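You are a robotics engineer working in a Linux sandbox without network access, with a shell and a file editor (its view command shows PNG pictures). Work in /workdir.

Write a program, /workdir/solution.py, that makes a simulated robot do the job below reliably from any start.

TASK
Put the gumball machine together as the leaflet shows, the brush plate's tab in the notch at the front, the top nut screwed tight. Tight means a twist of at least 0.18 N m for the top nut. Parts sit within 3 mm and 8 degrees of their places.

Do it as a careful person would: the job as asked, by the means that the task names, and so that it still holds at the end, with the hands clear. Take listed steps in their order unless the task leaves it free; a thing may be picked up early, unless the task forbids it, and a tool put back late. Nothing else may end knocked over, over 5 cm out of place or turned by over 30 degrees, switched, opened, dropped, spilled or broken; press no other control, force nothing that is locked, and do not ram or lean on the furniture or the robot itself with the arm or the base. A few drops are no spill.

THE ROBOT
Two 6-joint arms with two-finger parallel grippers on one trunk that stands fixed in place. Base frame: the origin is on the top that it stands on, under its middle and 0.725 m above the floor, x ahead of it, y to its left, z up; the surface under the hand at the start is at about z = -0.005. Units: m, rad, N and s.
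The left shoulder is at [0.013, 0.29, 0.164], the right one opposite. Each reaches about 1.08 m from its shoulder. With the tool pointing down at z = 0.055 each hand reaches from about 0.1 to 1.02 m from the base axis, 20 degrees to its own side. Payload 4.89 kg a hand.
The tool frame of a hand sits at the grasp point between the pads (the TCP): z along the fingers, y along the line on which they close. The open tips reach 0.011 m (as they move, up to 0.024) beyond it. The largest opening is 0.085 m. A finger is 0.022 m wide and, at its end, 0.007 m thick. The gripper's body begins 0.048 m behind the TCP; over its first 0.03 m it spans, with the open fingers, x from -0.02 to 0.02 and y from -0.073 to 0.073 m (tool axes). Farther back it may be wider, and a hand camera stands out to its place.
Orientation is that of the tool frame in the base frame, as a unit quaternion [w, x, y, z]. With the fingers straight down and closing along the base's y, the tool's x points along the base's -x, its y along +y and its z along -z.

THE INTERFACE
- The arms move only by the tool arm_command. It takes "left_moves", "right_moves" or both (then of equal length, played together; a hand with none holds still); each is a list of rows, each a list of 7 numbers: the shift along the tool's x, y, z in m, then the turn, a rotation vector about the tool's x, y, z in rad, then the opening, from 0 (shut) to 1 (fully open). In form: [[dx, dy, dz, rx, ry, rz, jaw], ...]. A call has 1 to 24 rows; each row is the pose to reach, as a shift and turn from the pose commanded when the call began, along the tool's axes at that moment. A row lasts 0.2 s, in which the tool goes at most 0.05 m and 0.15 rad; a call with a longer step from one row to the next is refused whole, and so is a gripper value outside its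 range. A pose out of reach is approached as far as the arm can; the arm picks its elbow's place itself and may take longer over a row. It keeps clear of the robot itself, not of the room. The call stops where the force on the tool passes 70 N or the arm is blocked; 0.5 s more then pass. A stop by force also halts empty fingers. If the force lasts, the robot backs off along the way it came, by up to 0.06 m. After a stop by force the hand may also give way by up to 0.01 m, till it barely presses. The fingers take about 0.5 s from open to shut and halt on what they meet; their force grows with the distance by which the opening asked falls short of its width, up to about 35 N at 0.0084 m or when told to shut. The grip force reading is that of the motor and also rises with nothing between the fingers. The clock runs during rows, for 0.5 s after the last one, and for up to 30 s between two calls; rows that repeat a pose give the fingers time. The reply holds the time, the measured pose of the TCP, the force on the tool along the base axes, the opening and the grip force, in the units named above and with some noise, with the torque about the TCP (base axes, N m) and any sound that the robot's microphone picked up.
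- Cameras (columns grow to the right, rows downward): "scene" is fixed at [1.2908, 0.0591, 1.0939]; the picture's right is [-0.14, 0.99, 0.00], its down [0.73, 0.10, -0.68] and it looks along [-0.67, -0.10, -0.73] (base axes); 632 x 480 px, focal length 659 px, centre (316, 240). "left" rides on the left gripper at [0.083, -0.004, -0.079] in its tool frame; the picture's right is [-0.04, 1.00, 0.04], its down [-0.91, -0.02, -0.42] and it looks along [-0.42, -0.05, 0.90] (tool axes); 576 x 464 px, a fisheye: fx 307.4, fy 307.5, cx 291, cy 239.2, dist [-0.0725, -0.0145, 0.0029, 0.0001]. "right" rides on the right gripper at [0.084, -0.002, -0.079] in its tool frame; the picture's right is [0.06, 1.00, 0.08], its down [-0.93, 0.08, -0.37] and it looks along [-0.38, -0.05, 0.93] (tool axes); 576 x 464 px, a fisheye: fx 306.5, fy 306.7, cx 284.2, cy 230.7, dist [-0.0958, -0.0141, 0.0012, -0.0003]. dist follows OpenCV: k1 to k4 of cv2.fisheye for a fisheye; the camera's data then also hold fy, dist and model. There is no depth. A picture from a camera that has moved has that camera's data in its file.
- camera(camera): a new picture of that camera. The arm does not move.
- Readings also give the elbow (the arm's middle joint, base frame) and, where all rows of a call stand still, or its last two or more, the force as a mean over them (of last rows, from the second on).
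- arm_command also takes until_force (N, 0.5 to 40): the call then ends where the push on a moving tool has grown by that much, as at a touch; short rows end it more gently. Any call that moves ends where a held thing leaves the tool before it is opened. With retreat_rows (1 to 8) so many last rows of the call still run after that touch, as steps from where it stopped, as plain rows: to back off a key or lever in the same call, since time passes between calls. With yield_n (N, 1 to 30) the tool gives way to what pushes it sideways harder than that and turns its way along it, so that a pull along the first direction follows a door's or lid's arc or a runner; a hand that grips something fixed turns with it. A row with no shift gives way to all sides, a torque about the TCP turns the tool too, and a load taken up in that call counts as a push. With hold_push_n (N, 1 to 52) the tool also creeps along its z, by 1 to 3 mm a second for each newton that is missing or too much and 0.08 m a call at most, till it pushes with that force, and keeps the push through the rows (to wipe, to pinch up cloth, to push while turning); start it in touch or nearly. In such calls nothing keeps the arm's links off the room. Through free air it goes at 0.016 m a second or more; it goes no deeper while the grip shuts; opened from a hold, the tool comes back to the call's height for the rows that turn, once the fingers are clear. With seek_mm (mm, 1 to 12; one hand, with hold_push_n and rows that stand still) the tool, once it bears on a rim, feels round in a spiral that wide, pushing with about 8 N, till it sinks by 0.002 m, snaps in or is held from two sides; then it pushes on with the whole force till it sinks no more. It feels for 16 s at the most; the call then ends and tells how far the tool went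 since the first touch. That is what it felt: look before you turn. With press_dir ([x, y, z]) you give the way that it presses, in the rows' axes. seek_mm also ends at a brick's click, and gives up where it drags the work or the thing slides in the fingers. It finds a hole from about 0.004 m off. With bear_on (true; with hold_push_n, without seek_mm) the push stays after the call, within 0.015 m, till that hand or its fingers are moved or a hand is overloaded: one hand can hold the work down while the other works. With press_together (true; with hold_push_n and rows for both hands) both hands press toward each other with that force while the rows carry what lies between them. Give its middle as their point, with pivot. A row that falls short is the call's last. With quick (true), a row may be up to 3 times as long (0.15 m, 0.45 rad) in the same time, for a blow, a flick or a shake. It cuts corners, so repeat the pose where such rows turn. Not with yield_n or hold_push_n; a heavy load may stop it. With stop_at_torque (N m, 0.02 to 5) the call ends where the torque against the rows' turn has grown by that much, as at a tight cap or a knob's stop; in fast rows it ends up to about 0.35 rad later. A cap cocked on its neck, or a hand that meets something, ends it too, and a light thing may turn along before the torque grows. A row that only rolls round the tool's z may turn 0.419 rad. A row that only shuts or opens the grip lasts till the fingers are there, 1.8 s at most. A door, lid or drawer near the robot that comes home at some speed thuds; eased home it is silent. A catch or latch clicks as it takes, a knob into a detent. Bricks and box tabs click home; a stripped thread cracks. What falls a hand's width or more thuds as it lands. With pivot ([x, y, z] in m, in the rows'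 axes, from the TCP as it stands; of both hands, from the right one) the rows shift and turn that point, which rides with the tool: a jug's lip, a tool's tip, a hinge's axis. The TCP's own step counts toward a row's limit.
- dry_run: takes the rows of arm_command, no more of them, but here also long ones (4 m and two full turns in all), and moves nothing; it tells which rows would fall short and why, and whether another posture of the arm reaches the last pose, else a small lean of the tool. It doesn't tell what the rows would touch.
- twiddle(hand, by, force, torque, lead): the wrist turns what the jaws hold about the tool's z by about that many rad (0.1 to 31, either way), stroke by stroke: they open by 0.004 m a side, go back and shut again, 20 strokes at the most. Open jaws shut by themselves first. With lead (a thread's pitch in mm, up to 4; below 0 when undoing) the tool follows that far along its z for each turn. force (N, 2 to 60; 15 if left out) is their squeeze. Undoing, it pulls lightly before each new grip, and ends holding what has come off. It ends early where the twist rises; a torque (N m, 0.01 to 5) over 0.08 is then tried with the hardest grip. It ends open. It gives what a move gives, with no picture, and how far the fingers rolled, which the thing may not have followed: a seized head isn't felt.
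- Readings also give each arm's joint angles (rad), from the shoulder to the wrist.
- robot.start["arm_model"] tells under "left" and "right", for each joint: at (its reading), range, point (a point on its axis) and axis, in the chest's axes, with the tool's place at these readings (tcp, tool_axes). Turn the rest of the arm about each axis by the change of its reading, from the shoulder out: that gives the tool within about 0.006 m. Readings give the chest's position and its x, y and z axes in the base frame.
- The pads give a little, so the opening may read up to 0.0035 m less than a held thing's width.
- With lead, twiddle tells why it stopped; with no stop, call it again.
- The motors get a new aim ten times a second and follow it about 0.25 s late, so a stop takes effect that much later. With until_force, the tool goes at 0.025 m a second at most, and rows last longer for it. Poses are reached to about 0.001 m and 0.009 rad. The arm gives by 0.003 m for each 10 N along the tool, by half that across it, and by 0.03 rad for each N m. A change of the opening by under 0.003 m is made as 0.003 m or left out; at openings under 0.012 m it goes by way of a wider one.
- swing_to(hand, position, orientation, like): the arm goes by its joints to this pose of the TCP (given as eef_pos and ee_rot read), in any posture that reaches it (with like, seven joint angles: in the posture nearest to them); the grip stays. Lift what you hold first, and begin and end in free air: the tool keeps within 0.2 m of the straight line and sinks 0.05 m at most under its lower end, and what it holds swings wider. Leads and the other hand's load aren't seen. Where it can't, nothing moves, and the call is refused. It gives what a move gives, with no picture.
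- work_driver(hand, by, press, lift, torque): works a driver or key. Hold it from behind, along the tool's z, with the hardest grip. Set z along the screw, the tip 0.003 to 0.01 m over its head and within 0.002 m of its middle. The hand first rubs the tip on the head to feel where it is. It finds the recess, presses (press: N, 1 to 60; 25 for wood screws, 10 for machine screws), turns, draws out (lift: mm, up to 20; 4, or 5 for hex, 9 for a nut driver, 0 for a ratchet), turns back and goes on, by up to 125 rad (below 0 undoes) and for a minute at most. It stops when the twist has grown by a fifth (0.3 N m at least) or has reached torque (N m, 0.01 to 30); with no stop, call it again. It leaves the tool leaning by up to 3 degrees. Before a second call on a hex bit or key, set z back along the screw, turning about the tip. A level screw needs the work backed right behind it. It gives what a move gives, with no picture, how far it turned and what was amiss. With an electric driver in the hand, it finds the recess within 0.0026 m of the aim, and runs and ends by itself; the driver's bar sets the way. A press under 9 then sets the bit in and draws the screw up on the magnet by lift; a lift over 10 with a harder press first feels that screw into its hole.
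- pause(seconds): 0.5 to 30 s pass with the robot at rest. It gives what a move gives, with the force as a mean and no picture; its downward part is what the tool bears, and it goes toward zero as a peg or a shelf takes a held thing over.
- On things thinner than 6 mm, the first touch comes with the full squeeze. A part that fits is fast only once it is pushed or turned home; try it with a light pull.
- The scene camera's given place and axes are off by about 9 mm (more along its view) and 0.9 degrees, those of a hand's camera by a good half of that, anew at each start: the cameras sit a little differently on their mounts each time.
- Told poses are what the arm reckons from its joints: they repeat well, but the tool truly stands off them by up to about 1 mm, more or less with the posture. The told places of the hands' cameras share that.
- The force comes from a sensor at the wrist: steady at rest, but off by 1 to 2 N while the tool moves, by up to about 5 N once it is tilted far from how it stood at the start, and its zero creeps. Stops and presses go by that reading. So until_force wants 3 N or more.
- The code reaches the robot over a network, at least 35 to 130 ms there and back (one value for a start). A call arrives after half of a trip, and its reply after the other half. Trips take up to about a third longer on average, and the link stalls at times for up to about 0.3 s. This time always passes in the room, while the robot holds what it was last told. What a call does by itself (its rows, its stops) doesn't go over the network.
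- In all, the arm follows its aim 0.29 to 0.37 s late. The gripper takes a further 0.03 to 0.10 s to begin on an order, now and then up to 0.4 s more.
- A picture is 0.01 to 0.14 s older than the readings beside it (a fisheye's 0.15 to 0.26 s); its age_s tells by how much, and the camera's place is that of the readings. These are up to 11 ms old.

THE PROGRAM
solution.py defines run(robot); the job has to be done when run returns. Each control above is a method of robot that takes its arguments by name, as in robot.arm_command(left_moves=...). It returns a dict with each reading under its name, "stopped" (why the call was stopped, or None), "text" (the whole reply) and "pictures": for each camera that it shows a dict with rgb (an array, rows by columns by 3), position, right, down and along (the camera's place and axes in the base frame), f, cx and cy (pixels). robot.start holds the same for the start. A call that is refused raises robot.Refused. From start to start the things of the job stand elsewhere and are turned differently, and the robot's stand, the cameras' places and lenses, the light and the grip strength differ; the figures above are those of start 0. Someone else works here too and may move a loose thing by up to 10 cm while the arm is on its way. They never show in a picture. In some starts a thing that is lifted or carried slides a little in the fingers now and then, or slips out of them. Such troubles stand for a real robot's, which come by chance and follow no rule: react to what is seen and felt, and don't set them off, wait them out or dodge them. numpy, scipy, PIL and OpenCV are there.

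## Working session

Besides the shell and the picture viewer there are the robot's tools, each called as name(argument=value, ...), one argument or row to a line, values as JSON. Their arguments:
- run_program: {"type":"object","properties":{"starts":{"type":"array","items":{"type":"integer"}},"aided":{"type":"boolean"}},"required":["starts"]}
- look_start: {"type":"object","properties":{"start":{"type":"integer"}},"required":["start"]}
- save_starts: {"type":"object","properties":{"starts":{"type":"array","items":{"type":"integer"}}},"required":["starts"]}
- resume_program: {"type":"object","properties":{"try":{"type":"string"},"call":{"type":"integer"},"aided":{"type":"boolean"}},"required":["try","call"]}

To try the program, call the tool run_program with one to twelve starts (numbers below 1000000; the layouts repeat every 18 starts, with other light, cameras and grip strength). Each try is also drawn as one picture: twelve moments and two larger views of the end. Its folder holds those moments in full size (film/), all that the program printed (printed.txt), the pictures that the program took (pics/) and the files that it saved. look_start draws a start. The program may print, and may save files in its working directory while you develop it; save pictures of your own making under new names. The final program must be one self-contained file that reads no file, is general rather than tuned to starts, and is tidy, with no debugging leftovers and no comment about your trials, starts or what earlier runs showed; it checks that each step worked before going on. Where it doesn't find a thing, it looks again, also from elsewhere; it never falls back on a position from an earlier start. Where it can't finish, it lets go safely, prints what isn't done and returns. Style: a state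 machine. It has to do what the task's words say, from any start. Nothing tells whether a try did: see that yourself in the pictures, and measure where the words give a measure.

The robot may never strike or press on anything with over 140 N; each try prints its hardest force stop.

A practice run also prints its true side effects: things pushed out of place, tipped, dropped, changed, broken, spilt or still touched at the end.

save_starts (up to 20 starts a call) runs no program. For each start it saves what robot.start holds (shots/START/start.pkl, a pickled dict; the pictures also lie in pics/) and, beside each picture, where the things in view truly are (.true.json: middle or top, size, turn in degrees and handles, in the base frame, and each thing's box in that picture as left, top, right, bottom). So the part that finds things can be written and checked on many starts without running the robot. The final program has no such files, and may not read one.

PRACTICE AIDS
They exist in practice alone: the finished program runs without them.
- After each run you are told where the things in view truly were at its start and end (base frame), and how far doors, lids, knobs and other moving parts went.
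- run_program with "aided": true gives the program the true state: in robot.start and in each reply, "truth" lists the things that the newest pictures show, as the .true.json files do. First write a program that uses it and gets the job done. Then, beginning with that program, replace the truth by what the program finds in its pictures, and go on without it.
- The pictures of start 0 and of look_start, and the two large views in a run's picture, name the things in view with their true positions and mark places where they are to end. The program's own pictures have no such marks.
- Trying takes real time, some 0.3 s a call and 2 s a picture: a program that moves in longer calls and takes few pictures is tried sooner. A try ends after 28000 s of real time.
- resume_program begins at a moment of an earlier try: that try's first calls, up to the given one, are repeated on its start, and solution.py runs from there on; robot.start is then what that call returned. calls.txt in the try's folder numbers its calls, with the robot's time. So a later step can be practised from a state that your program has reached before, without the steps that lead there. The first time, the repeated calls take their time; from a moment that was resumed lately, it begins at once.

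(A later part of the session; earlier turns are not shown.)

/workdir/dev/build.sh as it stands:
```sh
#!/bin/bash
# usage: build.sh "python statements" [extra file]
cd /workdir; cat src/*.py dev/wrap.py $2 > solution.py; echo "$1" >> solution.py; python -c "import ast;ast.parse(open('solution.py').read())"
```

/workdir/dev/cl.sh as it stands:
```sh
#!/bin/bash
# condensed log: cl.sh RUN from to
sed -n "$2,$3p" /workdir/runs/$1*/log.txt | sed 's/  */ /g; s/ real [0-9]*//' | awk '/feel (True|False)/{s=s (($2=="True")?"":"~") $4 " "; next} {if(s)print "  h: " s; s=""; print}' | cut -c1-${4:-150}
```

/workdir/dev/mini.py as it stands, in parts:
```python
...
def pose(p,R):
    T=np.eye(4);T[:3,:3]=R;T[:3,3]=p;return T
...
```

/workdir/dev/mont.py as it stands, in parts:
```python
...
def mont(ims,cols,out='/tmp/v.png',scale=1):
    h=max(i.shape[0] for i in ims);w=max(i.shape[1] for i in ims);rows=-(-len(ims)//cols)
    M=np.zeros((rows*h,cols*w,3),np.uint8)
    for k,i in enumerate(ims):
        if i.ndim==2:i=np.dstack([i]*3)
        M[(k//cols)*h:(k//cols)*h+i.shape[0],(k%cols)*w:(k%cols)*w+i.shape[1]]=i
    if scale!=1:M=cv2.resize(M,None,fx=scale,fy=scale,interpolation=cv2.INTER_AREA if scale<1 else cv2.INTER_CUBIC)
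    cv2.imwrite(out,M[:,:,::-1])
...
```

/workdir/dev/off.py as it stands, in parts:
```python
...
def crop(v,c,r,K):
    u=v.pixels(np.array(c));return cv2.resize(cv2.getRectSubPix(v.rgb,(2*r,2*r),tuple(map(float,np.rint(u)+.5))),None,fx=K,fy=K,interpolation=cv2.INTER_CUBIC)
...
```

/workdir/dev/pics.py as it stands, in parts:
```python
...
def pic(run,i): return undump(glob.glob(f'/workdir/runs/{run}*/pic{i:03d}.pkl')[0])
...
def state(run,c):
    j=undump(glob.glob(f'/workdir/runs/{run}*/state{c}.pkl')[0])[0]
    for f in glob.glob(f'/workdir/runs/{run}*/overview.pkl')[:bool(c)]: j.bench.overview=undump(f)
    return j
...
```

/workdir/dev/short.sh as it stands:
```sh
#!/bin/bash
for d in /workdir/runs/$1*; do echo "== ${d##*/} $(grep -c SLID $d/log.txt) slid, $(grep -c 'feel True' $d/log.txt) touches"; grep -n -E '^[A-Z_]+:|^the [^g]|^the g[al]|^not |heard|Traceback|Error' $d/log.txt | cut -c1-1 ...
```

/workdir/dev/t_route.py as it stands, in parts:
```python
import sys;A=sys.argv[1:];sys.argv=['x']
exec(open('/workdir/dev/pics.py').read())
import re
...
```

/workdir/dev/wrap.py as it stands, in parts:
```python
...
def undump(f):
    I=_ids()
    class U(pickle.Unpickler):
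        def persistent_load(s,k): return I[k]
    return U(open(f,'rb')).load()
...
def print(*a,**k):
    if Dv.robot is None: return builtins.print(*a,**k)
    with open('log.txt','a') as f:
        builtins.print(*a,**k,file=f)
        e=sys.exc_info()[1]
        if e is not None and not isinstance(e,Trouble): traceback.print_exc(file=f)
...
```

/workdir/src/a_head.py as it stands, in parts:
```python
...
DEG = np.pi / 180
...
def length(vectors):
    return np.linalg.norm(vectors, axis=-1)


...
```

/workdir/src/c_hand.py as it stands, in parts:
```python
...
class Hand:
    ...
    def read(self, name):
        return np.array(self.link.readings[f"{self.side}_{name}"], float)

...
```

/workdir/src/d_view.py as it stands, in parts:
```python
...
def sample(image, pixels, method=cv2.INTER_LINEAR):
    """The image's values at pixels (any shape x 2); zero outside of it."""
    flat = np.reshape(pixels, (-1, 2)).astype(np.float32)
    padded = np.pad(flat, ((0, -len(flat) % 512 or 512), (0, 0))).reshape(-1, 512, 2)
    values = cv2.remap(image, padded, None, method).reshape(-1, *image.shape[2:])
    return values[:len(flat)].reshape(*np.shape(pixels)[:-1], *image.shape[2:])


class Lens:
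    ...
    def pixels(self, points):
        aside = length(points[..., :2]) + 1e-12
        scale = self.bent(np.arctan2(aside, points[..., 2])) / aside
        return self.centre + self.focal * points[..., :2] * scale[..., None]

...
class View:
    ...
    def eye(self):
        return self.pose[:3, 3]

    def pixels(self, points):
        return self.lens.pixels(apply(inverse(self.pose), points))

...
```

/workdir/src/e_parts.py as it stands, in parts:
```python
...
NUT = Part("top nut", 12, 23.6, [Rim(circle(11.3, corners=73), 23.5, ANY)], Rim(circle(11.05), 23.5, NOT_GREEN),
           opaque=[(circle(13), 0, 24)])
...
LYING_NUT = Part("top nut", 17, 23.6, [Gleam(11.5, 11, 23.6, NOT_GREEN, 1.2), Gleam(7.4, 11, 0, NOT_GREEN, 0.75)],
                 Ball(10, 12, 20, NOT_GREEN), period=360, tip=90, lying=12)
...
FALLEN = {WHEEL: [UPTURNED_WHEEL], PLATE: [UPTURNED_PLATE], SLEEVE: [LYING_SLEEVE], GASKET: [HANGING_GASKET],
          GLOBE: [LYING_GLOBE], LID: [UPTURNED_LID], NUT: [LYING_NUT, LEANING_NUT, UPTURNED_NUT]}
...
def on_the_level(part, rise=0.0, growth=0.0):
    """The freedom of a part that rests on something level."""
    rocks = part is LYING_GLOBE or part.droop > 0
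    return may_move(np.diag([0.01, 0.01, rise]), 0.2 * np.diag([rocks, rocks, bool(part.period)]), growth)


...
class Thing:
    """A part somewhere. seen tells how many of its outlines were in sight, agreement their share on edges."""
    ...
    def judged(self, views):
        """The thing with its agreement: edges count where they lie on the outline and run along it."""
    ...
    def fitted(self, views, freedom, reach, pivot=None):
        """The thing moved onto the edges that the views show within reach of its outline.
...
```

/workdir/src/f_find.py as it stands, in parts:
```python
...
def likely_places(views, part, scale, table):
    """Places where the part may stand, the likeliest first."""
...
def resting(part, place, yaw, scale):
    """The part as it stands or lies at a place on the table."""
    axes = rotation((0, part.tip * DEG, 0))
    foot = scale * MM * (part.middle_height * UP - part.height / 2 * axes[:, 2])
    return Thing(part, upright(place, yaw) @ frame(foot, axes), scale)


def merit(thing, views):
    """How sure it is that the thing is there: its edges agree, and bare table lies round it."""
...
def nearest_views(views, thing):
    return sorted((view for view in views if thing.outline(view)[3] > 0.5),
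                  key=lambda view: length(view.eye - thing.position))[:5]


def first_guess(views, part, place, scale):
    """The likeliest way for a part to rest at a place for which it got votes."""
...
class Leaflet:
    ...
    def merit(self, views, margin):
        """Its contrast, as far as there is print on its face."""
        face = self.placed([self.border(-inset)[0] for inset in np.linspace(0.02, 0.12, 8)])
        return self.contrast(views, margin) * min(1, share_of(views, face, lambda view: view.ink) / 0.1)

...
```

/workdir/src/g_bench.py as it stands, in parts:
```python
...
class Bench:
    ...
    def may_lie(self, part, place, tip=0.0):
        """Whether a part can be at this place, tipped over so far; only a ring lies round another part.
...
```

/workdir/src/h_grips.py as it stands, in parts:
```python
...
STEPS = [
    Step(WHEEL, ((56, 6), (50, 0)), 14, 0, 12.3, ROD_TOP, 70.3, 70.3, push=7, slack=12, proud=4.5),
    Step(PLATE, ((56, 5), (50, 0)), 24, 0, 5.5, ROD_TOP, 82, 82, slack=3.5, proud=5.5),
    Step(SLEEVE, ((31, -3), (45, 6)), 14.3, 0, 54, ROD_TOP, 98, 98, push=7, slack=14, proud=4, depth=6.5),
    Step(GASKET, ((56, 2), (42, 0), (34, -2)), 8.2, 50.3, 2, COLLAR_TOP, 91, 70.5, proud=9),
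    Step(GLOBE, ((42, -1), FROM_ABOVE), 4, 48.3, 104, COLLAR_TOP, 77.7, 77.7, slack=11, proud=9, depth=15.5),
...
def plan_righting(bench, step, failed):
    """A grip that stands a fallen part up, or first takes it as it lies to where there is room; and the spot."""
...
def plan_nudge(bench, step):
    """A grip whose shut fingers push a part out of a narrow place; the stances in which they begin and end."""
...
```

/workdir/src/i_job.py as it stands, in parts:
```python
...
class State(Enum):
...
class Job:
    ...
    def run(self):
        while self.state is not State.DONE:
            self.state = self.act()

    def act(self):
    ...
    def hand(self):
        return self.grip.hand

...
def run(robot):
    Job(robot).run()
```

```bash
cd /workdir && dev/short.sh 103; n=$(grep -n '\] 2 CHOOSE' runs/103_start791/log.txt | head -1 | cut -d: -f1); m=$(grep -n '\] 3 CHOOSE' runs/103_start791/log.txt | head -1 | cut -d: -f1); dev/cl.sh 103_start791 $n $m 130;  n=$(grep -n '\] 6 CHOOSE' runs/103_start791/log.txt | head -1 | cut -d: -f1); dev/cl.sh 103_start791 $n 2000 150 | head -120
```

```text
== 103_start780 2 slid, 13 touches
== 103_start791 0 slid, 14 touches
39:    ! 88 heard: thud
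41:SET_DOWN: the brush plate slipped out of the fingers
58:    ! 116 heard: thud
60:SET_DOWN: the brush plate slipped out of the fingers
70:PINCH: no hand can pinch the brush plate
82:PINCH: no hand can pinch the brush plate
98:TOPPLE: the brush plate slipped out of the fingers
227:GRASP: the lid slipped out of the fingers
[call 238 t 676] 2 CHOOSE
 grip right (31, -3) 0 yaws 202 262 room 36 
[call 238 t 676] 2 SIGHT
 fit base pic 71 agree 0.84 seen 2.00 shift [-0.9 0.3 0.8] yaw 0.1 true-est [ 0. 1. -1.] tall -0 yaw -1
[call 244 t 684] 2 APPROACH
 fit rod sleeve pic 72 agree 0.81 seen 1.00 shift [-0.4 0.3 0. ] yaw 0.0 true-est [ 1. -0. -1.] tall +0
 fit rod sleeve pic 73 agree 0.85 seen 1.00 shift [-0.2 -0.3 0. ] yaw 0.0 true-est [ 1. 0. -1.] tall +0
[call 248 t 692] 2 GRASP
 fit rod sleeve pic 74 agree 0.63 seen 0.60 shift [0.1 0.6 0. ] yaw 0.0 true-est [ 1. 1. -1.] tall +0
 hold pic 75 agree 0.65 free 0.76 slide [ 0.3 -0.1 0.2] turn [0.2 0.1 0.1] true-est [ 1. 0. -0.] tall -1
[call 256 t 701] 2 CARRY
 route [[0.79, -0.34, 0.04, -2.75], [0.73, -0.32, 0.04, -1.7], [0.73, -0.32, 0.25, -1.7], [0.61, -0.28, 0.25, -1.7]]
[call 258 t 711] 2 AIM
 hold pic 76 agree 0.57 free 0.64 slide [-0. -0.1 -0. ] turn [-0. 0.1 -0. ] true-est [ 0. 2. -1.] tall +0
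 fit base pic 76 agree 0.93 seen 0.50 shift [-0.1 0. 0. ] yaw -0.2 true-est [ 0. 1. -1.] tall -0 yaw -0
 hold pic 77 agree 0.61 free 0.69 slide [-0.2 0. -0.1] turn [ 0.1 -0.1 0. ] true-est [ 1. 2. -0.] tall +0
[call 261 t 712] 2 LOWER
 hold pic 78 agree 0.63 free 0.66 slide [0.2 0.1 0.1] turn [-0.1 0. -0. ] true-est [ 1. 1. -0.] tall -1
  h: ~186.1 ~140.7 ~98.1 98.1 
[call 268 t 731] 2 RELEASE
[call 271 t 736] 2 INSPECT
 fit base pic 81 agree 0.87 seen 2.58 shift [ 0.1 -0.1 0.1] yaw -0.0 true-est [-0. 1. -1.] tall -0 yaw -0
 sits True rod sleeve pic 81 agree 0.68 seen 3.0 off [-0.6 -0.6 1. ] tilt 0.0 yaw 0.0 true-est [0. 0. 0.] tall -1
[call 277 t 742] 2 NEXT
[call 277 t 742] 3 CHOOSE
[call 454 t 1079] 6 CHOOSE
 grip right (0, -11) 0 yaws 15 360 room 41 
[call 454 t 1079] 6 SIGHT
 fit lid pic 133 agree 0.71 seen 2.00 shift [1.2 0.9 0.9] yaw 0.0 true-est [-1. -0. -1.] tall -1
[call 460 t 1089] 6 APPROACH
 fit top nut pic 134 agree 0.81 seen 1.00 shift [1.7 0.6 0. ] yaw 0.0 true-est [-1. -0. -1.] tall -0
 fit top nut pic 135 agree 0.72 seen 1.00 shift [0.6 0.4 0. ] yaw 0.0 true-est [-2. -1. -1.] tall -0
[call 464 t 1096] 6 GRASP
 fit top nut pic 136 agree 0.70 seen 2.72 shift [-1.2 -0.4 1.6] yaw 0.0 true-est [-1. -0. -3.] tall -0
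 fit top nut pic 136 agree 0.79 seen 0.74 shift [0.2 0.6 0. ] yaw 0.0 true-est [-1. -1. -3.] tall -0
 hold pic 137 agree 0.70 free 0.79 slide [ 0. 0.2 -0.2] turn [ 0. 0. -0.] true-est [-0. -1. -3.] tall -0
[call 472 t 1105] 6 CARRY
 route [[0.47, -0.19, 0.04, 0.26], [0.47, -0.19, 0.16, 0.26], [0.51, -0.21, 0.16, 0.0], [0.51, -0.21, 0.26, 0.0], [0.61, -0.28, 0.26, 0.0]]
[call 474 t 1114] 6 AIM
 hold pic 138 agree 0.50 free 0.54 slide [0. 0.1 0.6] turn [ 0. 0. -0.] true-est [-0. -0. -1.] tall -0
 fit lid pic 138 agree 0.70 seen 0.79 shift [-0.2 0.2 0. ] yaw 0.0 true-est [-1. -0. -2.] tall -1
 hold pic 139 agree 0.53 free 0.56 slide [ 0. -0.1 -0.5] turn [ 0. 0. -0.] true-est [-1. -1. -2.] tall -0
[call 477 t 1116] 6 LOWER
 hold pic 140 agree 0.49 free 0.50 slide [ 0. -0.1 -0.3] turn [ 0. 0. -0.] true-est [-0. -1. -2.] tall -0
  h: 222.4 
[call 481 t 1121] 6 SCREW
  h: 221.5 
[call 486 t 1134] 6 TIGHTEN
 twiddle 0.28 14.992 None
 twiddle 0.28 14.992 None
 twiddle 0.28 5.096 the twist at the wrist rose to the torque asked for
 ! 494 stopped: it turns too hard, or the strokes slip, at about 0.26 N m
 twiddle 0.28 2.653 it turns too hard, or the strokes slip, at about 0.26 N m
[call 495 t 1324] 6 INSPECT
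 fit lid pic 143 agree 0.88 seen 2.06 shift [-0.1 0.3 -0.6] yaw 0.0 true-est [-1. -0. -1.] tall -1
 sits True top nut pic 143 agree 0.81 seen 3.0 off [ 0.3 0.5 -0.5] tilt 0.1 yaw 0.0 true-est [-1. 1. -3.] tall -0
[call 501 t 1330] 6 NEXT
[call 501 t 1330] 7 FINISH
the gumball machine is put together
```

```bash
cd /workdir && cat > dev/p_791.py <<'E'
def probe(j):
    j.state,j.setbacks=State.RECOVER,1
    print(j.hand.pose()[:3,3],j.hand.read('width'))
    for _ in range(2): j.state=j.act()
    if j.state is not State.RECOVER: j.run()
E
dev/build.sh "Dv.resume=('103_start791',472)" dev/p_791.py
```

```text
(no output)
```

resume_program(
  try="102_start791",
  call=417,
  aided=true,
)

```text
start 791: the program ran to its end; ended at 1063 s after 48 calls; force stops 0; side effects: none; picture: runs/104_start791/film.png
truly, at the start (base frame, m): candy wheel middle [0.595, -0.124, 0.01], turned 39.0 degrees; brush plate middle [0.726, -0.482, 0.005], turned 22.0 degrees; rod sleeve middle [0.789, -0.344, 0.037], turned -48.0 degrees; gasket middle [0.581, -0.643, 0.0], turned 141.0 degrees; globe middle [0.738, 0.021, 0.055], turned 100.0 degrees; gumball machine lid middle [0.563, -0.411, 0.012], turned -4.0 degrees; top nut middle [0.47, -0.192, 0.008], turned 87.0 degrees; thumb nut middle [0.509, 0.271, 0.01], turned -10.0 degrees; gumball machine base middle [0.616, -0.273, 0.112], turned 140.0 degrees; thumb nut middle [0.507, 0.326, 0.01], turned -59.0 degrees; scrap tray middle [0.698, 0.272, 0.008], turned 81.0 degrees; leaflet middle [0.3, -0.435, 0.121], turned 93.0 degrees; thumb nut middle [0.526, 0.388, 0.01], turned 21.0 degrees
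truly, at the end (base frame, m): candy wheel middle [0.612, -0.277, 0.082], turned 20.0 degrees; brush plate middle [0.622, -0.264, 0.088], turned 141.0 degrees; rod sleeve middle [0.612, -0.277, 0.138], turned -30.0 degrees; gasket middle [0.613, -0.278, 0.072], turned 180.0 degrees; globe middle [0.611, -0.277, 0.134], turned 76.0 degrees; gumball machine lid middle [0.611, -0.278, 0.202], turned 11.0 degrees; leaflet middle [0.3, -0.435, 0.121], turned 93.0 degrees; gumball machine base middle [0.616, -0.273, 0.112], turned 140.0 degrees
```

```bash
cd /workdir && cp bak/solution_102.py solution.py; ls runs | tail -1; dev/cl.sh 104 1 80 170
```

```text
104_start791
[ 0.5042 -0.2112 0.1857] 0.0
[call 472 t 839] 6 RECOVER
[call 476 t 844] 6 SEEK
 fit lid pic 139 agree 0.78 seen 2.00 shift [-2. 1.1 0.1] yaw 0.0 true-est [-0. -0. -2.] tall -1
 find top nut pic 139 False
 find top nut pic 139 False
 find top nut pic 140 False
 find top nut pic 141 False
 find top nut pic 142 False
 find top nut pic 143 False
 find top nut pic 144 False
 find top nut pic 145 False
 find top nut pic 146 False
 find top nut pic 147 False
 find top nut pic 148 False
 find top nut pic 149 False
 find top nut pic 150 False
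 find top nut pic 151 False
 find top nut pic 152 False
 find top nut pic 153 False
 find top nut pic 154 False
SEEK: not found: top nut
```

```bash
cd /workdir && rm -f /tmp/v.png; cat > dev/t_791.py <<'E'
import sys;sys.argv=['x']
exec(open('/workdir/dev/pics.py').read())
Thing.fitted=_fit
j=state('104_start791',476);b=j.bench;b.overview=undump('/workdir/runs/103_start791/overview.pkl')
V=[pic('104_start791',i)['view'] for i in range(138,155)];c=np.array([.188,-.296,.009]);ims=[]
print(b.leaflets,b.table,b.scale)
for i,v in enumerate(V):
    u=v.pixels(c[None]);cl=sample(v.clear,u,cv2.INTER_NEAREST)[0]
    print(138+i,v.eye.round(2),'d %.2f'%length(v.eye-c),u.round(),cl)
    if cl: ims.append(crop(v,c,40,4))
mont(ims,4,scale=1)
for part in [NUT]+FALLEN[NUT]:
    P=[p for p in likely_places(V,part,b.scale,b.table) if b.may_lie(NUT,p,part.tip)]
    k=np.argmin([length((p-c)[:2]) for p in P]);p=P[k];near=nearest_views(V,resting(part,p,0,b.scale))
    t=first_guess(near[:3],part,p,b.scale).fitted(near,on_the_level(part),0.005)
    print(part.tip,'rank',k,len(P),p,'agree %.2f merit %.2f'%(t.agreement,merit(t,near)),t.middle,[138+V.index(v) for v in near],['%.2f'%t.judged([v]).agreement for v in near])
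E
python dev/t_791.py; sed -n 60,277p src/h_grips.py
```

```text
[Leaflet(x=np.float64(0.29826484499747274), y=np.float64(-0.43667384364458695), facing=np.float64(0.07457632644781172), width=np.float64(0.39385440050062515), table=np.float64(-0.003080798552306048)), Leaflet(x=np.float64(0.2893329966383525), y=np.float64(0.4907797951559053), facing=np.float64(6.168088025851839), width=np.float64(0.39855607393323683), table=np.float64(-0.003080798552306048))] -0.001519871166613263 1.0198214767865528
138 [ 0.5  -0.25  0.49] d 0.57 [[227. -20.]] 0
139 [ 0.73 -0.25  0.49] d 0.72 [[255. 365.]] 1
140 [ 0.48 -0.29  0.32] d 0.43 [[242. 338.]] 1
141 [ 0.42 -0.52  0.33] d 0.46 [[488. 220.]] 1
142 [ 0.11 -0.35  0.36] d 0.36 [[321. 290.]] 1
143 [ 0.23 -0.1   0.34] d 0.39 [[127. 329.]] 0
144 [ 0.62 -0.07  0.32] d 0.58 [[ -5. 155.]] 0
145 [0.6  0.08 0.34] d 0.65 [[ 35. 431.]] 0
146 [ 0.79 -0.21  0.34] d 0.69 [[361. 582.]] 0
147 [ 0.54 -0.49  0.33] d 0.51 [[479. 494.]] 0
148 [0.4  0.03 0.32] d 0.50 [[552. 116.]] 0
149 [0.69 0.07 0.33] d 0.70 [[532. 487.]] 0
150 [ 0.44 -0.11  0.33] d 0.45 [[517. 306.]] 1
151 [ 0.78 -0.35  0.33] d 0.67 [[573. 406.]] 0
152 [ 0.63 -0.15  0.32] d 0.56 [[562. 226.]] 1
153 [ 0.56 -0.4   0.35] d 0.51 [[537. 249.]] 1
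154 [ 0.38 -0.23  0.32] d 0.37 [[467. 131.]] 1
0.0 rank 101 144 [ 0.201  -0.282  -0.0015] agree 0.20 merit 0.04 [ 0.2057 -0.2817  0.0105] [154, 142, 140, 150, 141] ['0.07', '0.21', '0.01', '0.42', '0.30']
90 rank 17 680 [ 0.189  -0.294  -0.0015] agree 0.17 merit 0.05 [ 0.189  -0.2968  0.0107] [142, 154, 140, 150, 141] ['0.41', '0.01', '0.00', '0.45', '0.00']
70 rank 17 680 [ 0.189  -0.294  -0.0015] agree 0.13 merit 0.04 [ 0.1899 -0.2946  0.0099] [142, 154, 140, 150, 141] ['0.42', '0.03', '0.00', '0.21', '0.00']
180 rank 14 480 [ 0.189  -0.294  -0.0015] agree 0.15 merit 0.05 [ 0.1866 -0.292   0.0105] [142, 154, 140, 150, 141] ['0.52', '0.04', '0.00', '0.18', '0.02']
    pick_yaw: float = 0.0
    place_yaw: float = 0.0
    tip: float = 0.0
    room: float = 0.0

    @property
    def lean(self):
        return self.hold[0] * DEG

    @property
    def way_out(self):
        return unit(0.7 * UP - tool_axes(self.pick_yaw, self.tip)[:, 2]) if self.step.aside else UP

    def stance(self, foot, yaw, scale, tip=0.0):
        """The stances that hold the part with its foot there; foot, yaw and tip broadcast."""
        sense, step = -1 if self.lean < 0 else 1, self.step
        corner = (-sense * PAD_HALF_WIDTH, -self.side * step.aside * scale * MM, pad_tip(step.width * scale * MM))
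        place = foot + tool_axes(yaw, tip) @ (sense * self.hold[1] * MM, 0, -step.low * scale * MM)
        return self.hand.arm.stance(place - tool_axes(yaw, self.lean + tip) @ corner, yaw, self.lean + tip)

    def clearance(self, bench, close_to, stances, trim=0.0):
        """The least room along the first axis of the stances; the gripper's balls are ample, and may be trimmed."""
        space = bench.space(self.hand, close_to, other=False)
        space.in_tool = self.hand.shape(self.step.width * MM + 0.014)
        space.in_tool[4:, 3] -= trim
        return space.clearance(stances).min(0)


def room_at(bench, grip, foot, yaws):
    """For each yaw, the least clearance of a grip at a place of the part's foot and over it; and those stances."""
    close_to, above = [grip.step.part], foot + HOVER * UP
    if bench.on_machine(foot):
        close_to, above = close_to + [BASE], bench.things[BASE].point(OVER_ROD + 15)
    stances = grip.stance(np.array([foot, above])[:, None], yaws, bench.scale)
    return grip.clearance(bench, close_to, stances), stances


def awkwardness(part, yaws):
    """What speaks against a grip from these sides of a part.

    A part on its side is best taken across its axis. Between its hub's twelve flats the brush plate rolls in
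    the fingers, and in line with the hand its straight edges are hidden.
    """
    if part.tip % 180:
        skew = np.abs(np.sin(yaws))
        return np.where(skew * part.height < 24, 2 * skew, np.inf)
    return (part is PLATE) * (np.abs(np.sin(6 * yaws)) + 0.9 * (np.abs(np.cos(yaws) + 0.1) > 0.85))


def best_grip(bench, step, source, spot=None, failed=()):
    """The best grip with which one hand takes the part from a pose to its seat, or to a spot on the table."""
    target = shifted(bench.things[BASE].pose, step.stop * bench.scale * MM * UP) if spot is None else spot
    holds = step.holds if spot is None or bench.on_machine(source[:3, 3]) else TABLE_HOLDS
    yaws, turns = yaw_of(source) + all_round(48), all_round(48)
    if step.part.period:
        turns = yaw_of(target) - yaw_of(source) + np.arange(0, 360, step.part.period) * DEG
    best, best_worth = None, -np.inf
    for hand, hold, side in itertools.product(bench.hands, holds, (1, -1) if step.aside else (0,)):
        grip = Grip(hand, step, hold, side)
        pick_room, picks = room_at(bench, grip, source[:3, 3], yaws)
        place_room, places = room_at(bench, grip, target[:3, 3], yaws + turns[0])
        ends = (np.arange(48)[:, None] + np.rint((turns - turns[0]) / (yaws[1] - yaws[0])).astype(int)) % 48
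        room = np.minimum(pick_room[:, None], place_room[ends])
        pick_turn, place_turn = picks[0, :, TURN, None], places[0, ends, TURN]
        worth = (np.minimum(room, 0.035) + 4 * np.minimum(room, 0.01) + 0.1 * np.minimum(place_room[ends], 0.06)
                 - (0.012 if spot is None else 0.001) * holds.index(hold)
                 - 0.001 * (3 * np.abs(pick_turn - place_turn) + 0.5 * pick_turn ** 2 + place_turn ** 2)
                 - 0.025 * awkwardness(step.part, all_round(48)[:, None])
                 - 0.03 * np.maximum(1 - hand.arm.joints(places[1])[0][ends, 2], 0) - 1.0 * (room < 0.001)
                 - 0.015 * sum(np.exp(-4 * wrap(yaws[:, None] - old.pick_yaw) ** 2)
                               + np.exp(-4 * wrap(yaws[:, None] + turns - old.place_yaw) ** 2)
                               for old in failed if old.hand is hand))
        pick, turn = np.unravel_index(np.argmax(worth), worth.shape)
        if room[pick, turn] >= 0.001 and worth[pick, turn] > best_worth:
            best = replace(grip, pick_yaw=yaws[pick], place_yaw=yaws[pick] + turns[turn], room=room[pick, turn])
            best_worth = worth[pick, turn]
    return best


def plan_carry(bench, step, failed):
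    """A grip unlike those that failed, and the spot where the part is first set down for a better grip (or None)."""
    source = bench.things[step.part].pose
    direct = None if bench.on_machine(source[:3, 3]) else best_grip(bench, step, source, failed=failed)
    plans = [(direct.room + 0.003 - 0.003 * len(failed), direct, None)] if direct else []
    if not direct or plans[0][0] < 0.01:
        in_place = best_grip(bench, step, source, source)
        turns = {0: [0], 120: [0, 40, -40], 360: [0, 70, -70, 140, -140]}[step.part.period] if in_place else []
        for place, turn in itertools.product(itertools.islice(bench.free_spots(step.part), 24), turns):
            spot = upright(place, yaw_of(source) + turn * DEG)
            second = best_grip(bench, step, spot)
            better = second and second.room > (0.01 if direct else 0.001)
            first = better and best_grip(bench, step, source, spot, failed)
            if first:
                plans.append((min(first.room, second.room - 0.006), first, spot))
                if plans[-1][0] > min(0.01, in_place.room - 0.002):
                    break
    if not plans:
        raise NoGrip(f"no hand can take the {step.part.name} to the machine")
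    return max(plans, key=lambda plan: plan[0])[1:]


def righting_grip(bench, step, thing, spots, failed=()):
    """The best grip on a part that has fallen over, with the spot on which it can stand that part up; or None.

    Either neck of the globe may come up. A nut that stands on its head is turned onto any side first.
    """
    half, plans = step.part.middle_height * bench.scale * MM, []
    tops = {LYING_GLOBE: np.outer((1, -1), thing.pose[:3, 2]),
            UPTURNED_NUT: heading(all_round(12))}.get(thing.part, [thing.pose[:3, 2]])
    for hand, lean, side in itertools.product(bench.hands, RIGHTING_LEANS, (1, -1) if step.aside else (0,)):
        grip = Grip(hand, step, (lean, step.depth - 2 * PAD_HALF_WIDTH / MM * np.cos(lean * DEG)), side)
        places = grip.stance(spots[:, None], all_round(24), bench.scale)
        place_room = grip.clearance(bench, [step.part], [places, raised(places, HOVER)])
        for top in tops:
            yaw, tip = azimuth(-np.sign(lean) * top), -np.sign(lean) * np.arccos(top[2])
            grip = replace(grip, pick_yaw=yaw, tip=tip)
            ways = np.array([0 * UP, LOW * UP, HOVER * grip.way_out])
            picks = grip.stance(thing.middle - half * top + ways, yaw, bench.scale, tip)
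            room = np.minimum(grip.clearance(bench, [step.part], picks), place_room)
            worth = (np.minimum(room, 0.025) + 4 * np.minimum(room, 0.005) + 0.2 * np.minimum(place_room, 0.04)
                     - 0.0005 * np.arange(len(spots))[:, None] - 0.001 * RIGHTING_LEANS.index(lean)
                     - 0.001 * (abs(picks[0, TURN]) + 4 * np.abs(places[..., TURN] - picks[0, TURN])) - 1.0 * (room < 0)
                     - sum(0.015 + 0.004 * ((old.hold, old.side) == (grip.hold, side))
                           for old in failed if old.hand is hand and old.tip))
            spot, turn = np.unravel_index(np.argmax(worth), worth.shape)
            if room[spot, turn] > 0 and -48 < lean + tip / DEG < 60:
                plans.append((worth[spot, turn], replace(grip, place_yaw=all_round(24)[turn], room=room[spot, turn]),
                              upright(spots[spot])))
    return max(plans, key=lambda plan: plan[0])[1:] if plans else None


def plan_righting(bench, step, failed):
    """A grip that stands a fallen part up, or first takes it as it lies to where there is room; and the spot."""
    thing = bench.things[step.part]
    source = upright((*thing.middle[:2], bench.table), azimuth(thing.pose[:3, 2]))
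    spots = np.array([*itertools.islice(bench.free_spots(step.part), 24), source[:3, 3]])
    plans = [righting_grip(bench, step, thing, spots, failed)]
    lift = replace(step, part=thing.part, low=1.5)
    if not step.aside and not (plans[0] and plans[0][0].room > 0.005) and best_grip(bench, lift, source, source):
        for place, turn in itertools.product(spots, (0, 60, -60, 120, -120, 180)):
            yaw = yaw_of(source) + turn * DEG
            second = righting_grip(bench, step, resting(thing.part, place, yaw, bench.scale), place[None])
            first = second and second[0].room > 0.008 and best_grip(bench, lift, source, upright(place, yaw), failed)
            if first:
                plans.append((first, upright(place, yaw)))
                break
    if not any(plans):
        raise NoGrip(f"no hand can stand the {step.part.name} up")
    return max(filter(None, plans), key=lambda plan: plan[0].room)


def plan_pinch(bench, thing, failed):
    """A grip on the wall of a part that lies upside down or askew; the stances in which it takes and leaves it."""
    step, plans, mm = PINCHES[thing.part], [], bench.scale * MM
    normal = thing.pose[:3, 2] * np.sign(thing.pose[2, 2])
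    face, slant = thing.middle + step.part.middle_height * mm * normal, step.slant * DEG
    spots = np.array([*itertools.islice(bench.free_spots(step.part), 24)]).reshape(-1, 1, 3)
    spots += max(step.part.radius * np.sin(slant), 8) * mm * UP
    for hand, hold, side in itertools.product(bench.hands, step.holds, (1, -1)):
        grip = Grip(hand, step, hold, side)
        places, exits = (grip.stance(spots + back * heading(all_round(24)), all_round(24), bench.scale, slant)
                         for back in (0, BACK_OFF * np.sin(slant)))
        place_room = grip.clearance(bench, [step.part], [places, raised(places, HOVER), exits, raised(exits, 0.15)])
        for out in heading(all_round(360 // (step.part.period or 15))) @ thing.pose[:3, :3].T:
            yaw = azimuth(side * out) - np.pi / 2
            grip = replace(grip, pick_yaw=yaw, tip=np.arctan2(normal @ heading(yaw), normal[2]))
            foot = face + step.aside * mm * (out - heading(azimuth(out)))
            picks = grip.stance(foot + np.outer((0, 0.02, HOVER), grip.way_out), yaw, bench.scale, grip.tip)
            room = np.minimum(grip.clearance(bench, [step.part], picks, trim=0.008), place_room)
            worth = (np.minimum(room, 0.02) + 0.2 * np.minimum(place_room, 0.04) - 1.0 * (room < 0)
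                     - 0.0005 * np.arange(len(spots))[:, None] - 0.08 * out[2] ** 2
                     - 0.003 * np.abs(places[..., TURN] - picks[0, TURN])
                     - 0.01 * sum(np.exp(-4 * wrap(yaw - old.pick_yaw) ** 2) for old in failed if old.hand is hand))
            if np.any(room > 0) and -52 < picks[0, LEAN] / DEG < 60:
                plans.append((worth.max(), grip, picks, places.reshape(-1, 5)[np.argmax(worth)]))
    if not plans:
        raise NoGrip(f"no hand can pinch the {step.part.name}")
    return max(plans, key=lambda plan: plan[0])[1:]


def plan_nudge(bench, step):
    """A grip whose shut fingers push a part out of a narrow place; the stances in which they begin and end."""
    thing, ways, plans = bench.things[step.part], heading(yaw_of(bench.things[BASE].pose) + all_round(48)), []
    axis = np.linspace(thing.position, thing.point(thing.part.height), 5)
    swept = axis[:, None] + np.multiply.outer(np.linspace(0, NUDGE_LENGTH, 12), ways)[:, None]
    gaps = np.min([outside_of(planes, swept) for planes in bench.solids()], 0)
    ways = ways[np.all(gaps > np.minimum(gaps[0], 0.02) - 0.002, (0, 1))]
    size = thing.part.radius * bench.scale * MM
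    line = np.append(np.linspace(-size - 0.03, NUDGE_LENGTH - size, 7), (NUDGE_LENGTH, NUDGE_LENGTH + size))
    feet = (*thing.middle[:2], bench.table) + np.multiply.outer(line, ways)[:, :, None]
    for hand, hold in itertools.product(bench.hands, NUDGE_HOLDS):
        grip = Grip(hand, replace(step, width=0, aside=0, low=3), hold, 0)
        stances = grip.stance(feet, all_round(16), bench.scale).reshape(len(line), -1, 5)
        room = np.minimum(grip.clearance(bench, [], [stances[0], raised(stances[0], HOVER)], trim=0.005),
                          grip.clearance(bench, [step.part], [*stances[1:], raised(stances[-3], HOVER)], trim=0.005))
        worth = np.minimum(room, 0.01) + 0.1 * np.minimum(grip.clearance(bench, [step.part], stances[-2:]), 0.05)
        plans += [(worth[at], grip, stances[0, at], stances[-3, at]) for at in np.flatnonzero(room > 0)]
    if not plans:
        raise Trouble(f"no hand can get at the {step.part.name}")
    return max(plans, key=lambda plan: plan[0])[1:]


def plan_press(bench):
    """A hand, and the stances that take its shut fingers half way round the collar, just above it."""
    base, lean, way = bench.things[BASE], -14 * DEG, np.linspace(-1, 1, 24)
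    sides, plans = all_round(24)[:, None] + way * np.pi / 2, []
    for hand, skew in itertools.product(bench.hands, np.array([0, 20, 40]) * DEG):
        yaws, gaps = sides - skew * way, 0.0025 + 0.007 * np.abs(np.sin(skew * way))[:, None]
        tips = base.point(OVER_COLLAR) - (COLLAR_RADIUS * bench.scale * MM + gaps) * heading(sides)
        arcs = hand.arm.stance(tips - tool_axes(yaws, lean) @ (-PAD_HALF_WIDTH, 0, PAD_TIP), yaws, lean)
        space = bench.space(hand, [BASE], other=False)
        space.in_tool = hand.shape(0)
        room = space.clearance([raised(arcs, rise) for rise in (-0.033, 0.16)]).min((0, 2))
        plans += [(min(room[at], 0.025) - 0.01 * skew - 0.004 * length((arc[0] - hand.stance()) * STANCE_METRES),
                   hand, arc) for at in np.flatnonzero(room > 0) for arc in (arcs[at], arcs[at, ::-1])]
    if not plans:
        raise Trouble("no room to press the gasket")
    return max(plans, key=lambda plan: plan[0])[1:]
```

View /tmp/v.png

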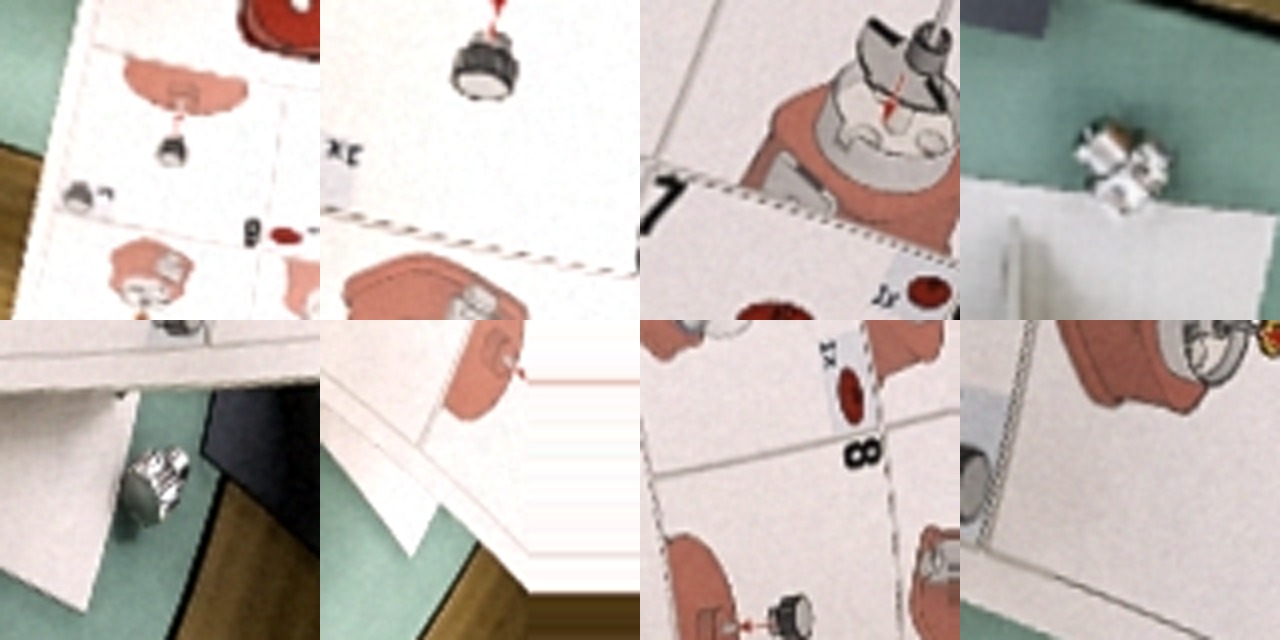

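```bash
cd /workdir && cat > dev/t_791b.py <<'E'
import sys;sys.argv=['x']
exec(open('/workdir/dev/pics.py').read())
Thing.fitted=_fit
j=state('104_start791',476);b=j.bench;b.overview=undump('/workdir/runs/103_start791/overview.pkl')
c=np.array([.188,-.296,b.table])
for yaw in (56,146,236,326):
    b.things[NUT]=resting(LYING_NUT,c,yaw*DEG,b.scale)
    for f in (lambda:plan_righting(b,STEPS[6],[]),lambda:plan_nudge(b,STEPS[6])):
        try: g=f()[0];print(yaw,g.hand.side,g.hold,g.room,g.tip)
        except Trouble as e: print(yaw,e)
E
python dev/t_791b.py; sed -n 1,175p src/d_view.py
```

```text
56 no hand can stand the top nut up
56 no hand can get at the top nut
146 no hand can stand the top nut up
146 no hand can get at the top nut
236 no hand can stand the top nut up
236 no hand can get at the top nut
326 no hand can stand the top nut up
326 no hand can get at the top nut

# ---------------------------------------------------------------------------------------------
# Pictures
# ---------------------------------------------------------------------------------------------

def told_pose(picture):
    axes = np.column_stack([picture["right"], picture["down"], picture["along"]])
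    return frame(picture["position"], Rotation.from_matrix(axes).as_matrix())


def sample(image, pixels, method=cv2.INTER_LINEAR):
    """The image's values at pixels (any shape x 2); zero outside of it."""
    flat = np.reshape(pixels, (-1, 2)).astype(np.float32)
    padded = np.pad(flat, ((0, -len(flat) % 512 or 512), (0, 0))).reshape(-1, 512, 2)
    values = cv2.remap(image, padded, None, method).reshape(-1, *image.shape[2:])
    return values[:len(flat)].reshape(*np.shape(pixels)[:-1], *image.shape[2:])


class Lens:
    """A hand camera's fisheye optics, the correction to the pose that is told for it, and its colours."""

    def __init__(self, picture):
        self.focal = np.array([picture["f"], picture["fy"]])
        self.centre = np.array([picture["cx"], picture["cy"]])
        self.terms = np.append(picture["dist"][::-1], 1)
        self.correction = np.eye(4)
        self.table_tone = self.table_green = None
        height, width = picture["rgb"].shape[:2]
        self.all_rays = self.rays(np.stack(np.meshgrid(np.arange(width), np.arange(height)), -1))

    def bent(self, angle):
        angle = np.minimum(angle, 1.4)
        return angle * np.polyval(self.terms, angle ** 2)

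    def pixels(self, points):
        aside = length(points[..., :2]) + 1e-12
        scale = self.bent(np.arctan2(aside, points[..., 2])) / aside
        return self.centre + self.focal * points[..., :2] * scale[..., None]

    def rays(self, pixels):
        flat = (pixels - self.centre) / self.focal
        angles = np.linspace(0, 1.4, 1000)
        angle = np.interp(length(flat), np.maximum.accumulate(self.bent(angles)), angles)[..., None]
        return np.concatenate([unit(flat) * np.sin(angle), np.cos(angle)], -1)


class View:
    """One picture, with the place that it was taken from; balls and solids cover what blocks the sight."""

    def __init__(self, picture, lens, balls=np.zeros((0, 4)), solids=()):
        self.rgb, self.lens, self.told = np.ascontiguousarray(picture["rgb"], np.uint8), lens, told_pose(picture)
        self.smooth = cv2.GaussianBlur(self.rgb.astype(np.float32), (0, 0), 0.8)
        self.balls, self.solids = balls, list(solids)
        self.clear = self.unblocked()

    @property
    def pose(self):
        return self.told @ self.lens.correction

    @property
    def eye(self):
        return self.pose[:3, 3]

    def pixels(self, points):
        return self.lens.pixels(apply(inverse(self.pose), points))

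    def rays(self, pixels):
        return self.lens.rays(np.asarray(pixels, float)) @ self.pose[:3, :3].T

    @cached_property
    def tones(self):
        """For each pixel, on a log scale: how green, how warm and how bright it is."""
        logs = np.log(cv2.GaussianBlur(self.smooth, (0, 0), 1) + 8)
        return logs @ np.float32([[-0.5, 0.5, 0.33], [1, 0, 0.34], [-0.5, -0.5, 0.33]])

    @cached_property
    def table(self):
        """Which pixels have the colour of the table."""
        green, warm, _ = np.moveaxis(self.tones - self.lens.table_tone, -1, 0)
        return np.uint8((green > -0.5 * self.lens.table_green)
                        & (np.abs(warm) < 0.04 + 0.35 * (green + self.lens.table_green)))

    @cached_property
    def paper(self):
        """How much each pixel looks like a part of a white sheet, from 0 to 1."""
        green, warm, bright = np.moveaxis(self.tones - self.lens.table_tone, -1, 0)
        white = np.clip(1 + 2 * bright, 0, 1) * np.clip(-4 * green / self.lens.table_green - 1.7, 0, 1)
        white = cv2.morphologyEx(np.float32(white * (np.abs(warm - 0.05) < 0.11)), cv2.MORPH_OPEN, np.ones((3, 3)))
        return cv2.morphologyEx(white, cv2.MORPH_CLOSE, cv2.getStructuringElement(cv2.MORPH_ELLIPSE, (21, 21)))

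    @cached_property
    def ink(self):
        return np.uint8(cv2.morphologyEx(self.tones[..., 2], cv2.MORPH_BLACKHAT, np.ones((11, 11))) * self.paper > 0.2)

    @cached_property
    def red(self):
        return np.uint8(self.smooth[..., 0] > 1.5 * self.smooth[..., 1] + 5)

    def unblocked(self):
        """Which pixels have a free sight."""
        centres = apply(inverse(self.pose), self.balls[:, :3])
        limits = np.sqrt(np.maximum(1 - (self.balls[:, 3] / length(centres)) ** 2, 0))
        clear = np.all(self.lens.all_rays[2::4, 2::4] @ unit(centres).T < limits, -1)
        clear = cv2.resize(np.uint8(clear), self.rgb.shape[1::-1]) * (self.lens.all_rays[..., 2] > np.cos(1.07))
        for corners in self.solids:
            between = np.linspace(corners[:, None], corners[None], 4).reshape(-1, 3)
            cv2.fillConvexPoly(clear, cv2.convexHull(np.int32(np.rint(self.pixels(between)))), 0)
        return clear

    def without(self, solids):
        """The same view, but blind for what these solids cover."""
        view = copy.copy(self)
        view.solids = self.solids + list(solids)
        view.clear = view.unblocked()
        return view


def least_squares(residuals, guess, spread, tolerance, rounds=4):
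    """Gauss-Newton with Cauchy weights; spread tells how far from zero each unknown may lie."""
    values = np.array(guess, float)
    for _ in range(rounds):
        errors = residuals(values)
        slopes = np.column_stack([(residuals(values + step) - errors) / 1e-6
                                  for step in 1e-6 * np.eye(len(values))])
        weighted = slopes.T / (tolerance ** 2 + errors ** 2)
        values -= np.linalg.solve(weighted @ slopes + np.diag(spread ** -2.0),
                                  weighted @ errors + values / spread ** 2)
    return values


def small_pose(values):
    return frame(values[:3], rotation(values[3:6]))


# A shade weighs red, green and blue. At an edge it falls outward; with ANY, each change counts.
# With a fourth number of 1, a thin line of that shade is meant instead of an edge.
ANY, BRIGHT, DARK = (0, 0, 0, 0), (0.4, 0.4, 0.4, 0), (-0.4, -0.4, -0.4, 0)
RED, BLUE, YELLOW, WHITE = (0.3, -0.45, 0.15, 0), (-0.3, -0.15, 0.45, 0), (0.5, 0, -0.5, 0), (0.4, 0, 0.4, 0)
SHADOW, NOT_GREEN, GLASS = (0, -1.5, 0, 0), (1, -1.8, 1, 0), (1.6, -2.4, 1.8, 0)
DARK_LINE, PALE_LINE = (0, -1.5, 0, 1), (0, 0.5, 0.5, 1)


@dataclass
class Edges:
    """Samples of an outline: points, directions along it and out of the thing, and shades."""
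    points: np.ndarray
    along: np.ndarray
    outward: np.ndarray
    shades: np.ndarray

    def __post_init__(self):
        for name, values in vars(self).items():
            setattr(self, name, np.broadcast_to(values, (len(self.points), np.shape(values)[-1])))

    def __add__(self, other):
        return Edges(*map(np.concatenate, zip(vars(self).values(), vars(other).values())))

    def __getitem__(self, chosen):
        return Edges(*(values[chosen] for values in vars(self).values()))

    def seen(self, view, pose):
        """Their pixels, and their outward normals in the picture, with the thing at that pose."""
        pixels, ahead, outside = view.pixels(apply(pose, [
            self.points, self.points + 0.1 * MM * self.along, self.points + 0.1 * MM * self.outward]))
        normals = unit(ahead - pixels) @ QUARTER_TURN
        return pixels, normals * np.sign(np.sum(normals * (outside - pixels), -1, keepdims=True))


def joined(edges):
    return sum(edges[1:], edges[0])


def straight_edge(first, last, outward, shade, count):
    return Edges(np.linspace(first, last, count + 2)[1:-1], unit(np.subtract(last, first)), outward, shade)
```

```bash
cd /workdir && dev/build.sh ""
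```

```text
(no output)
```

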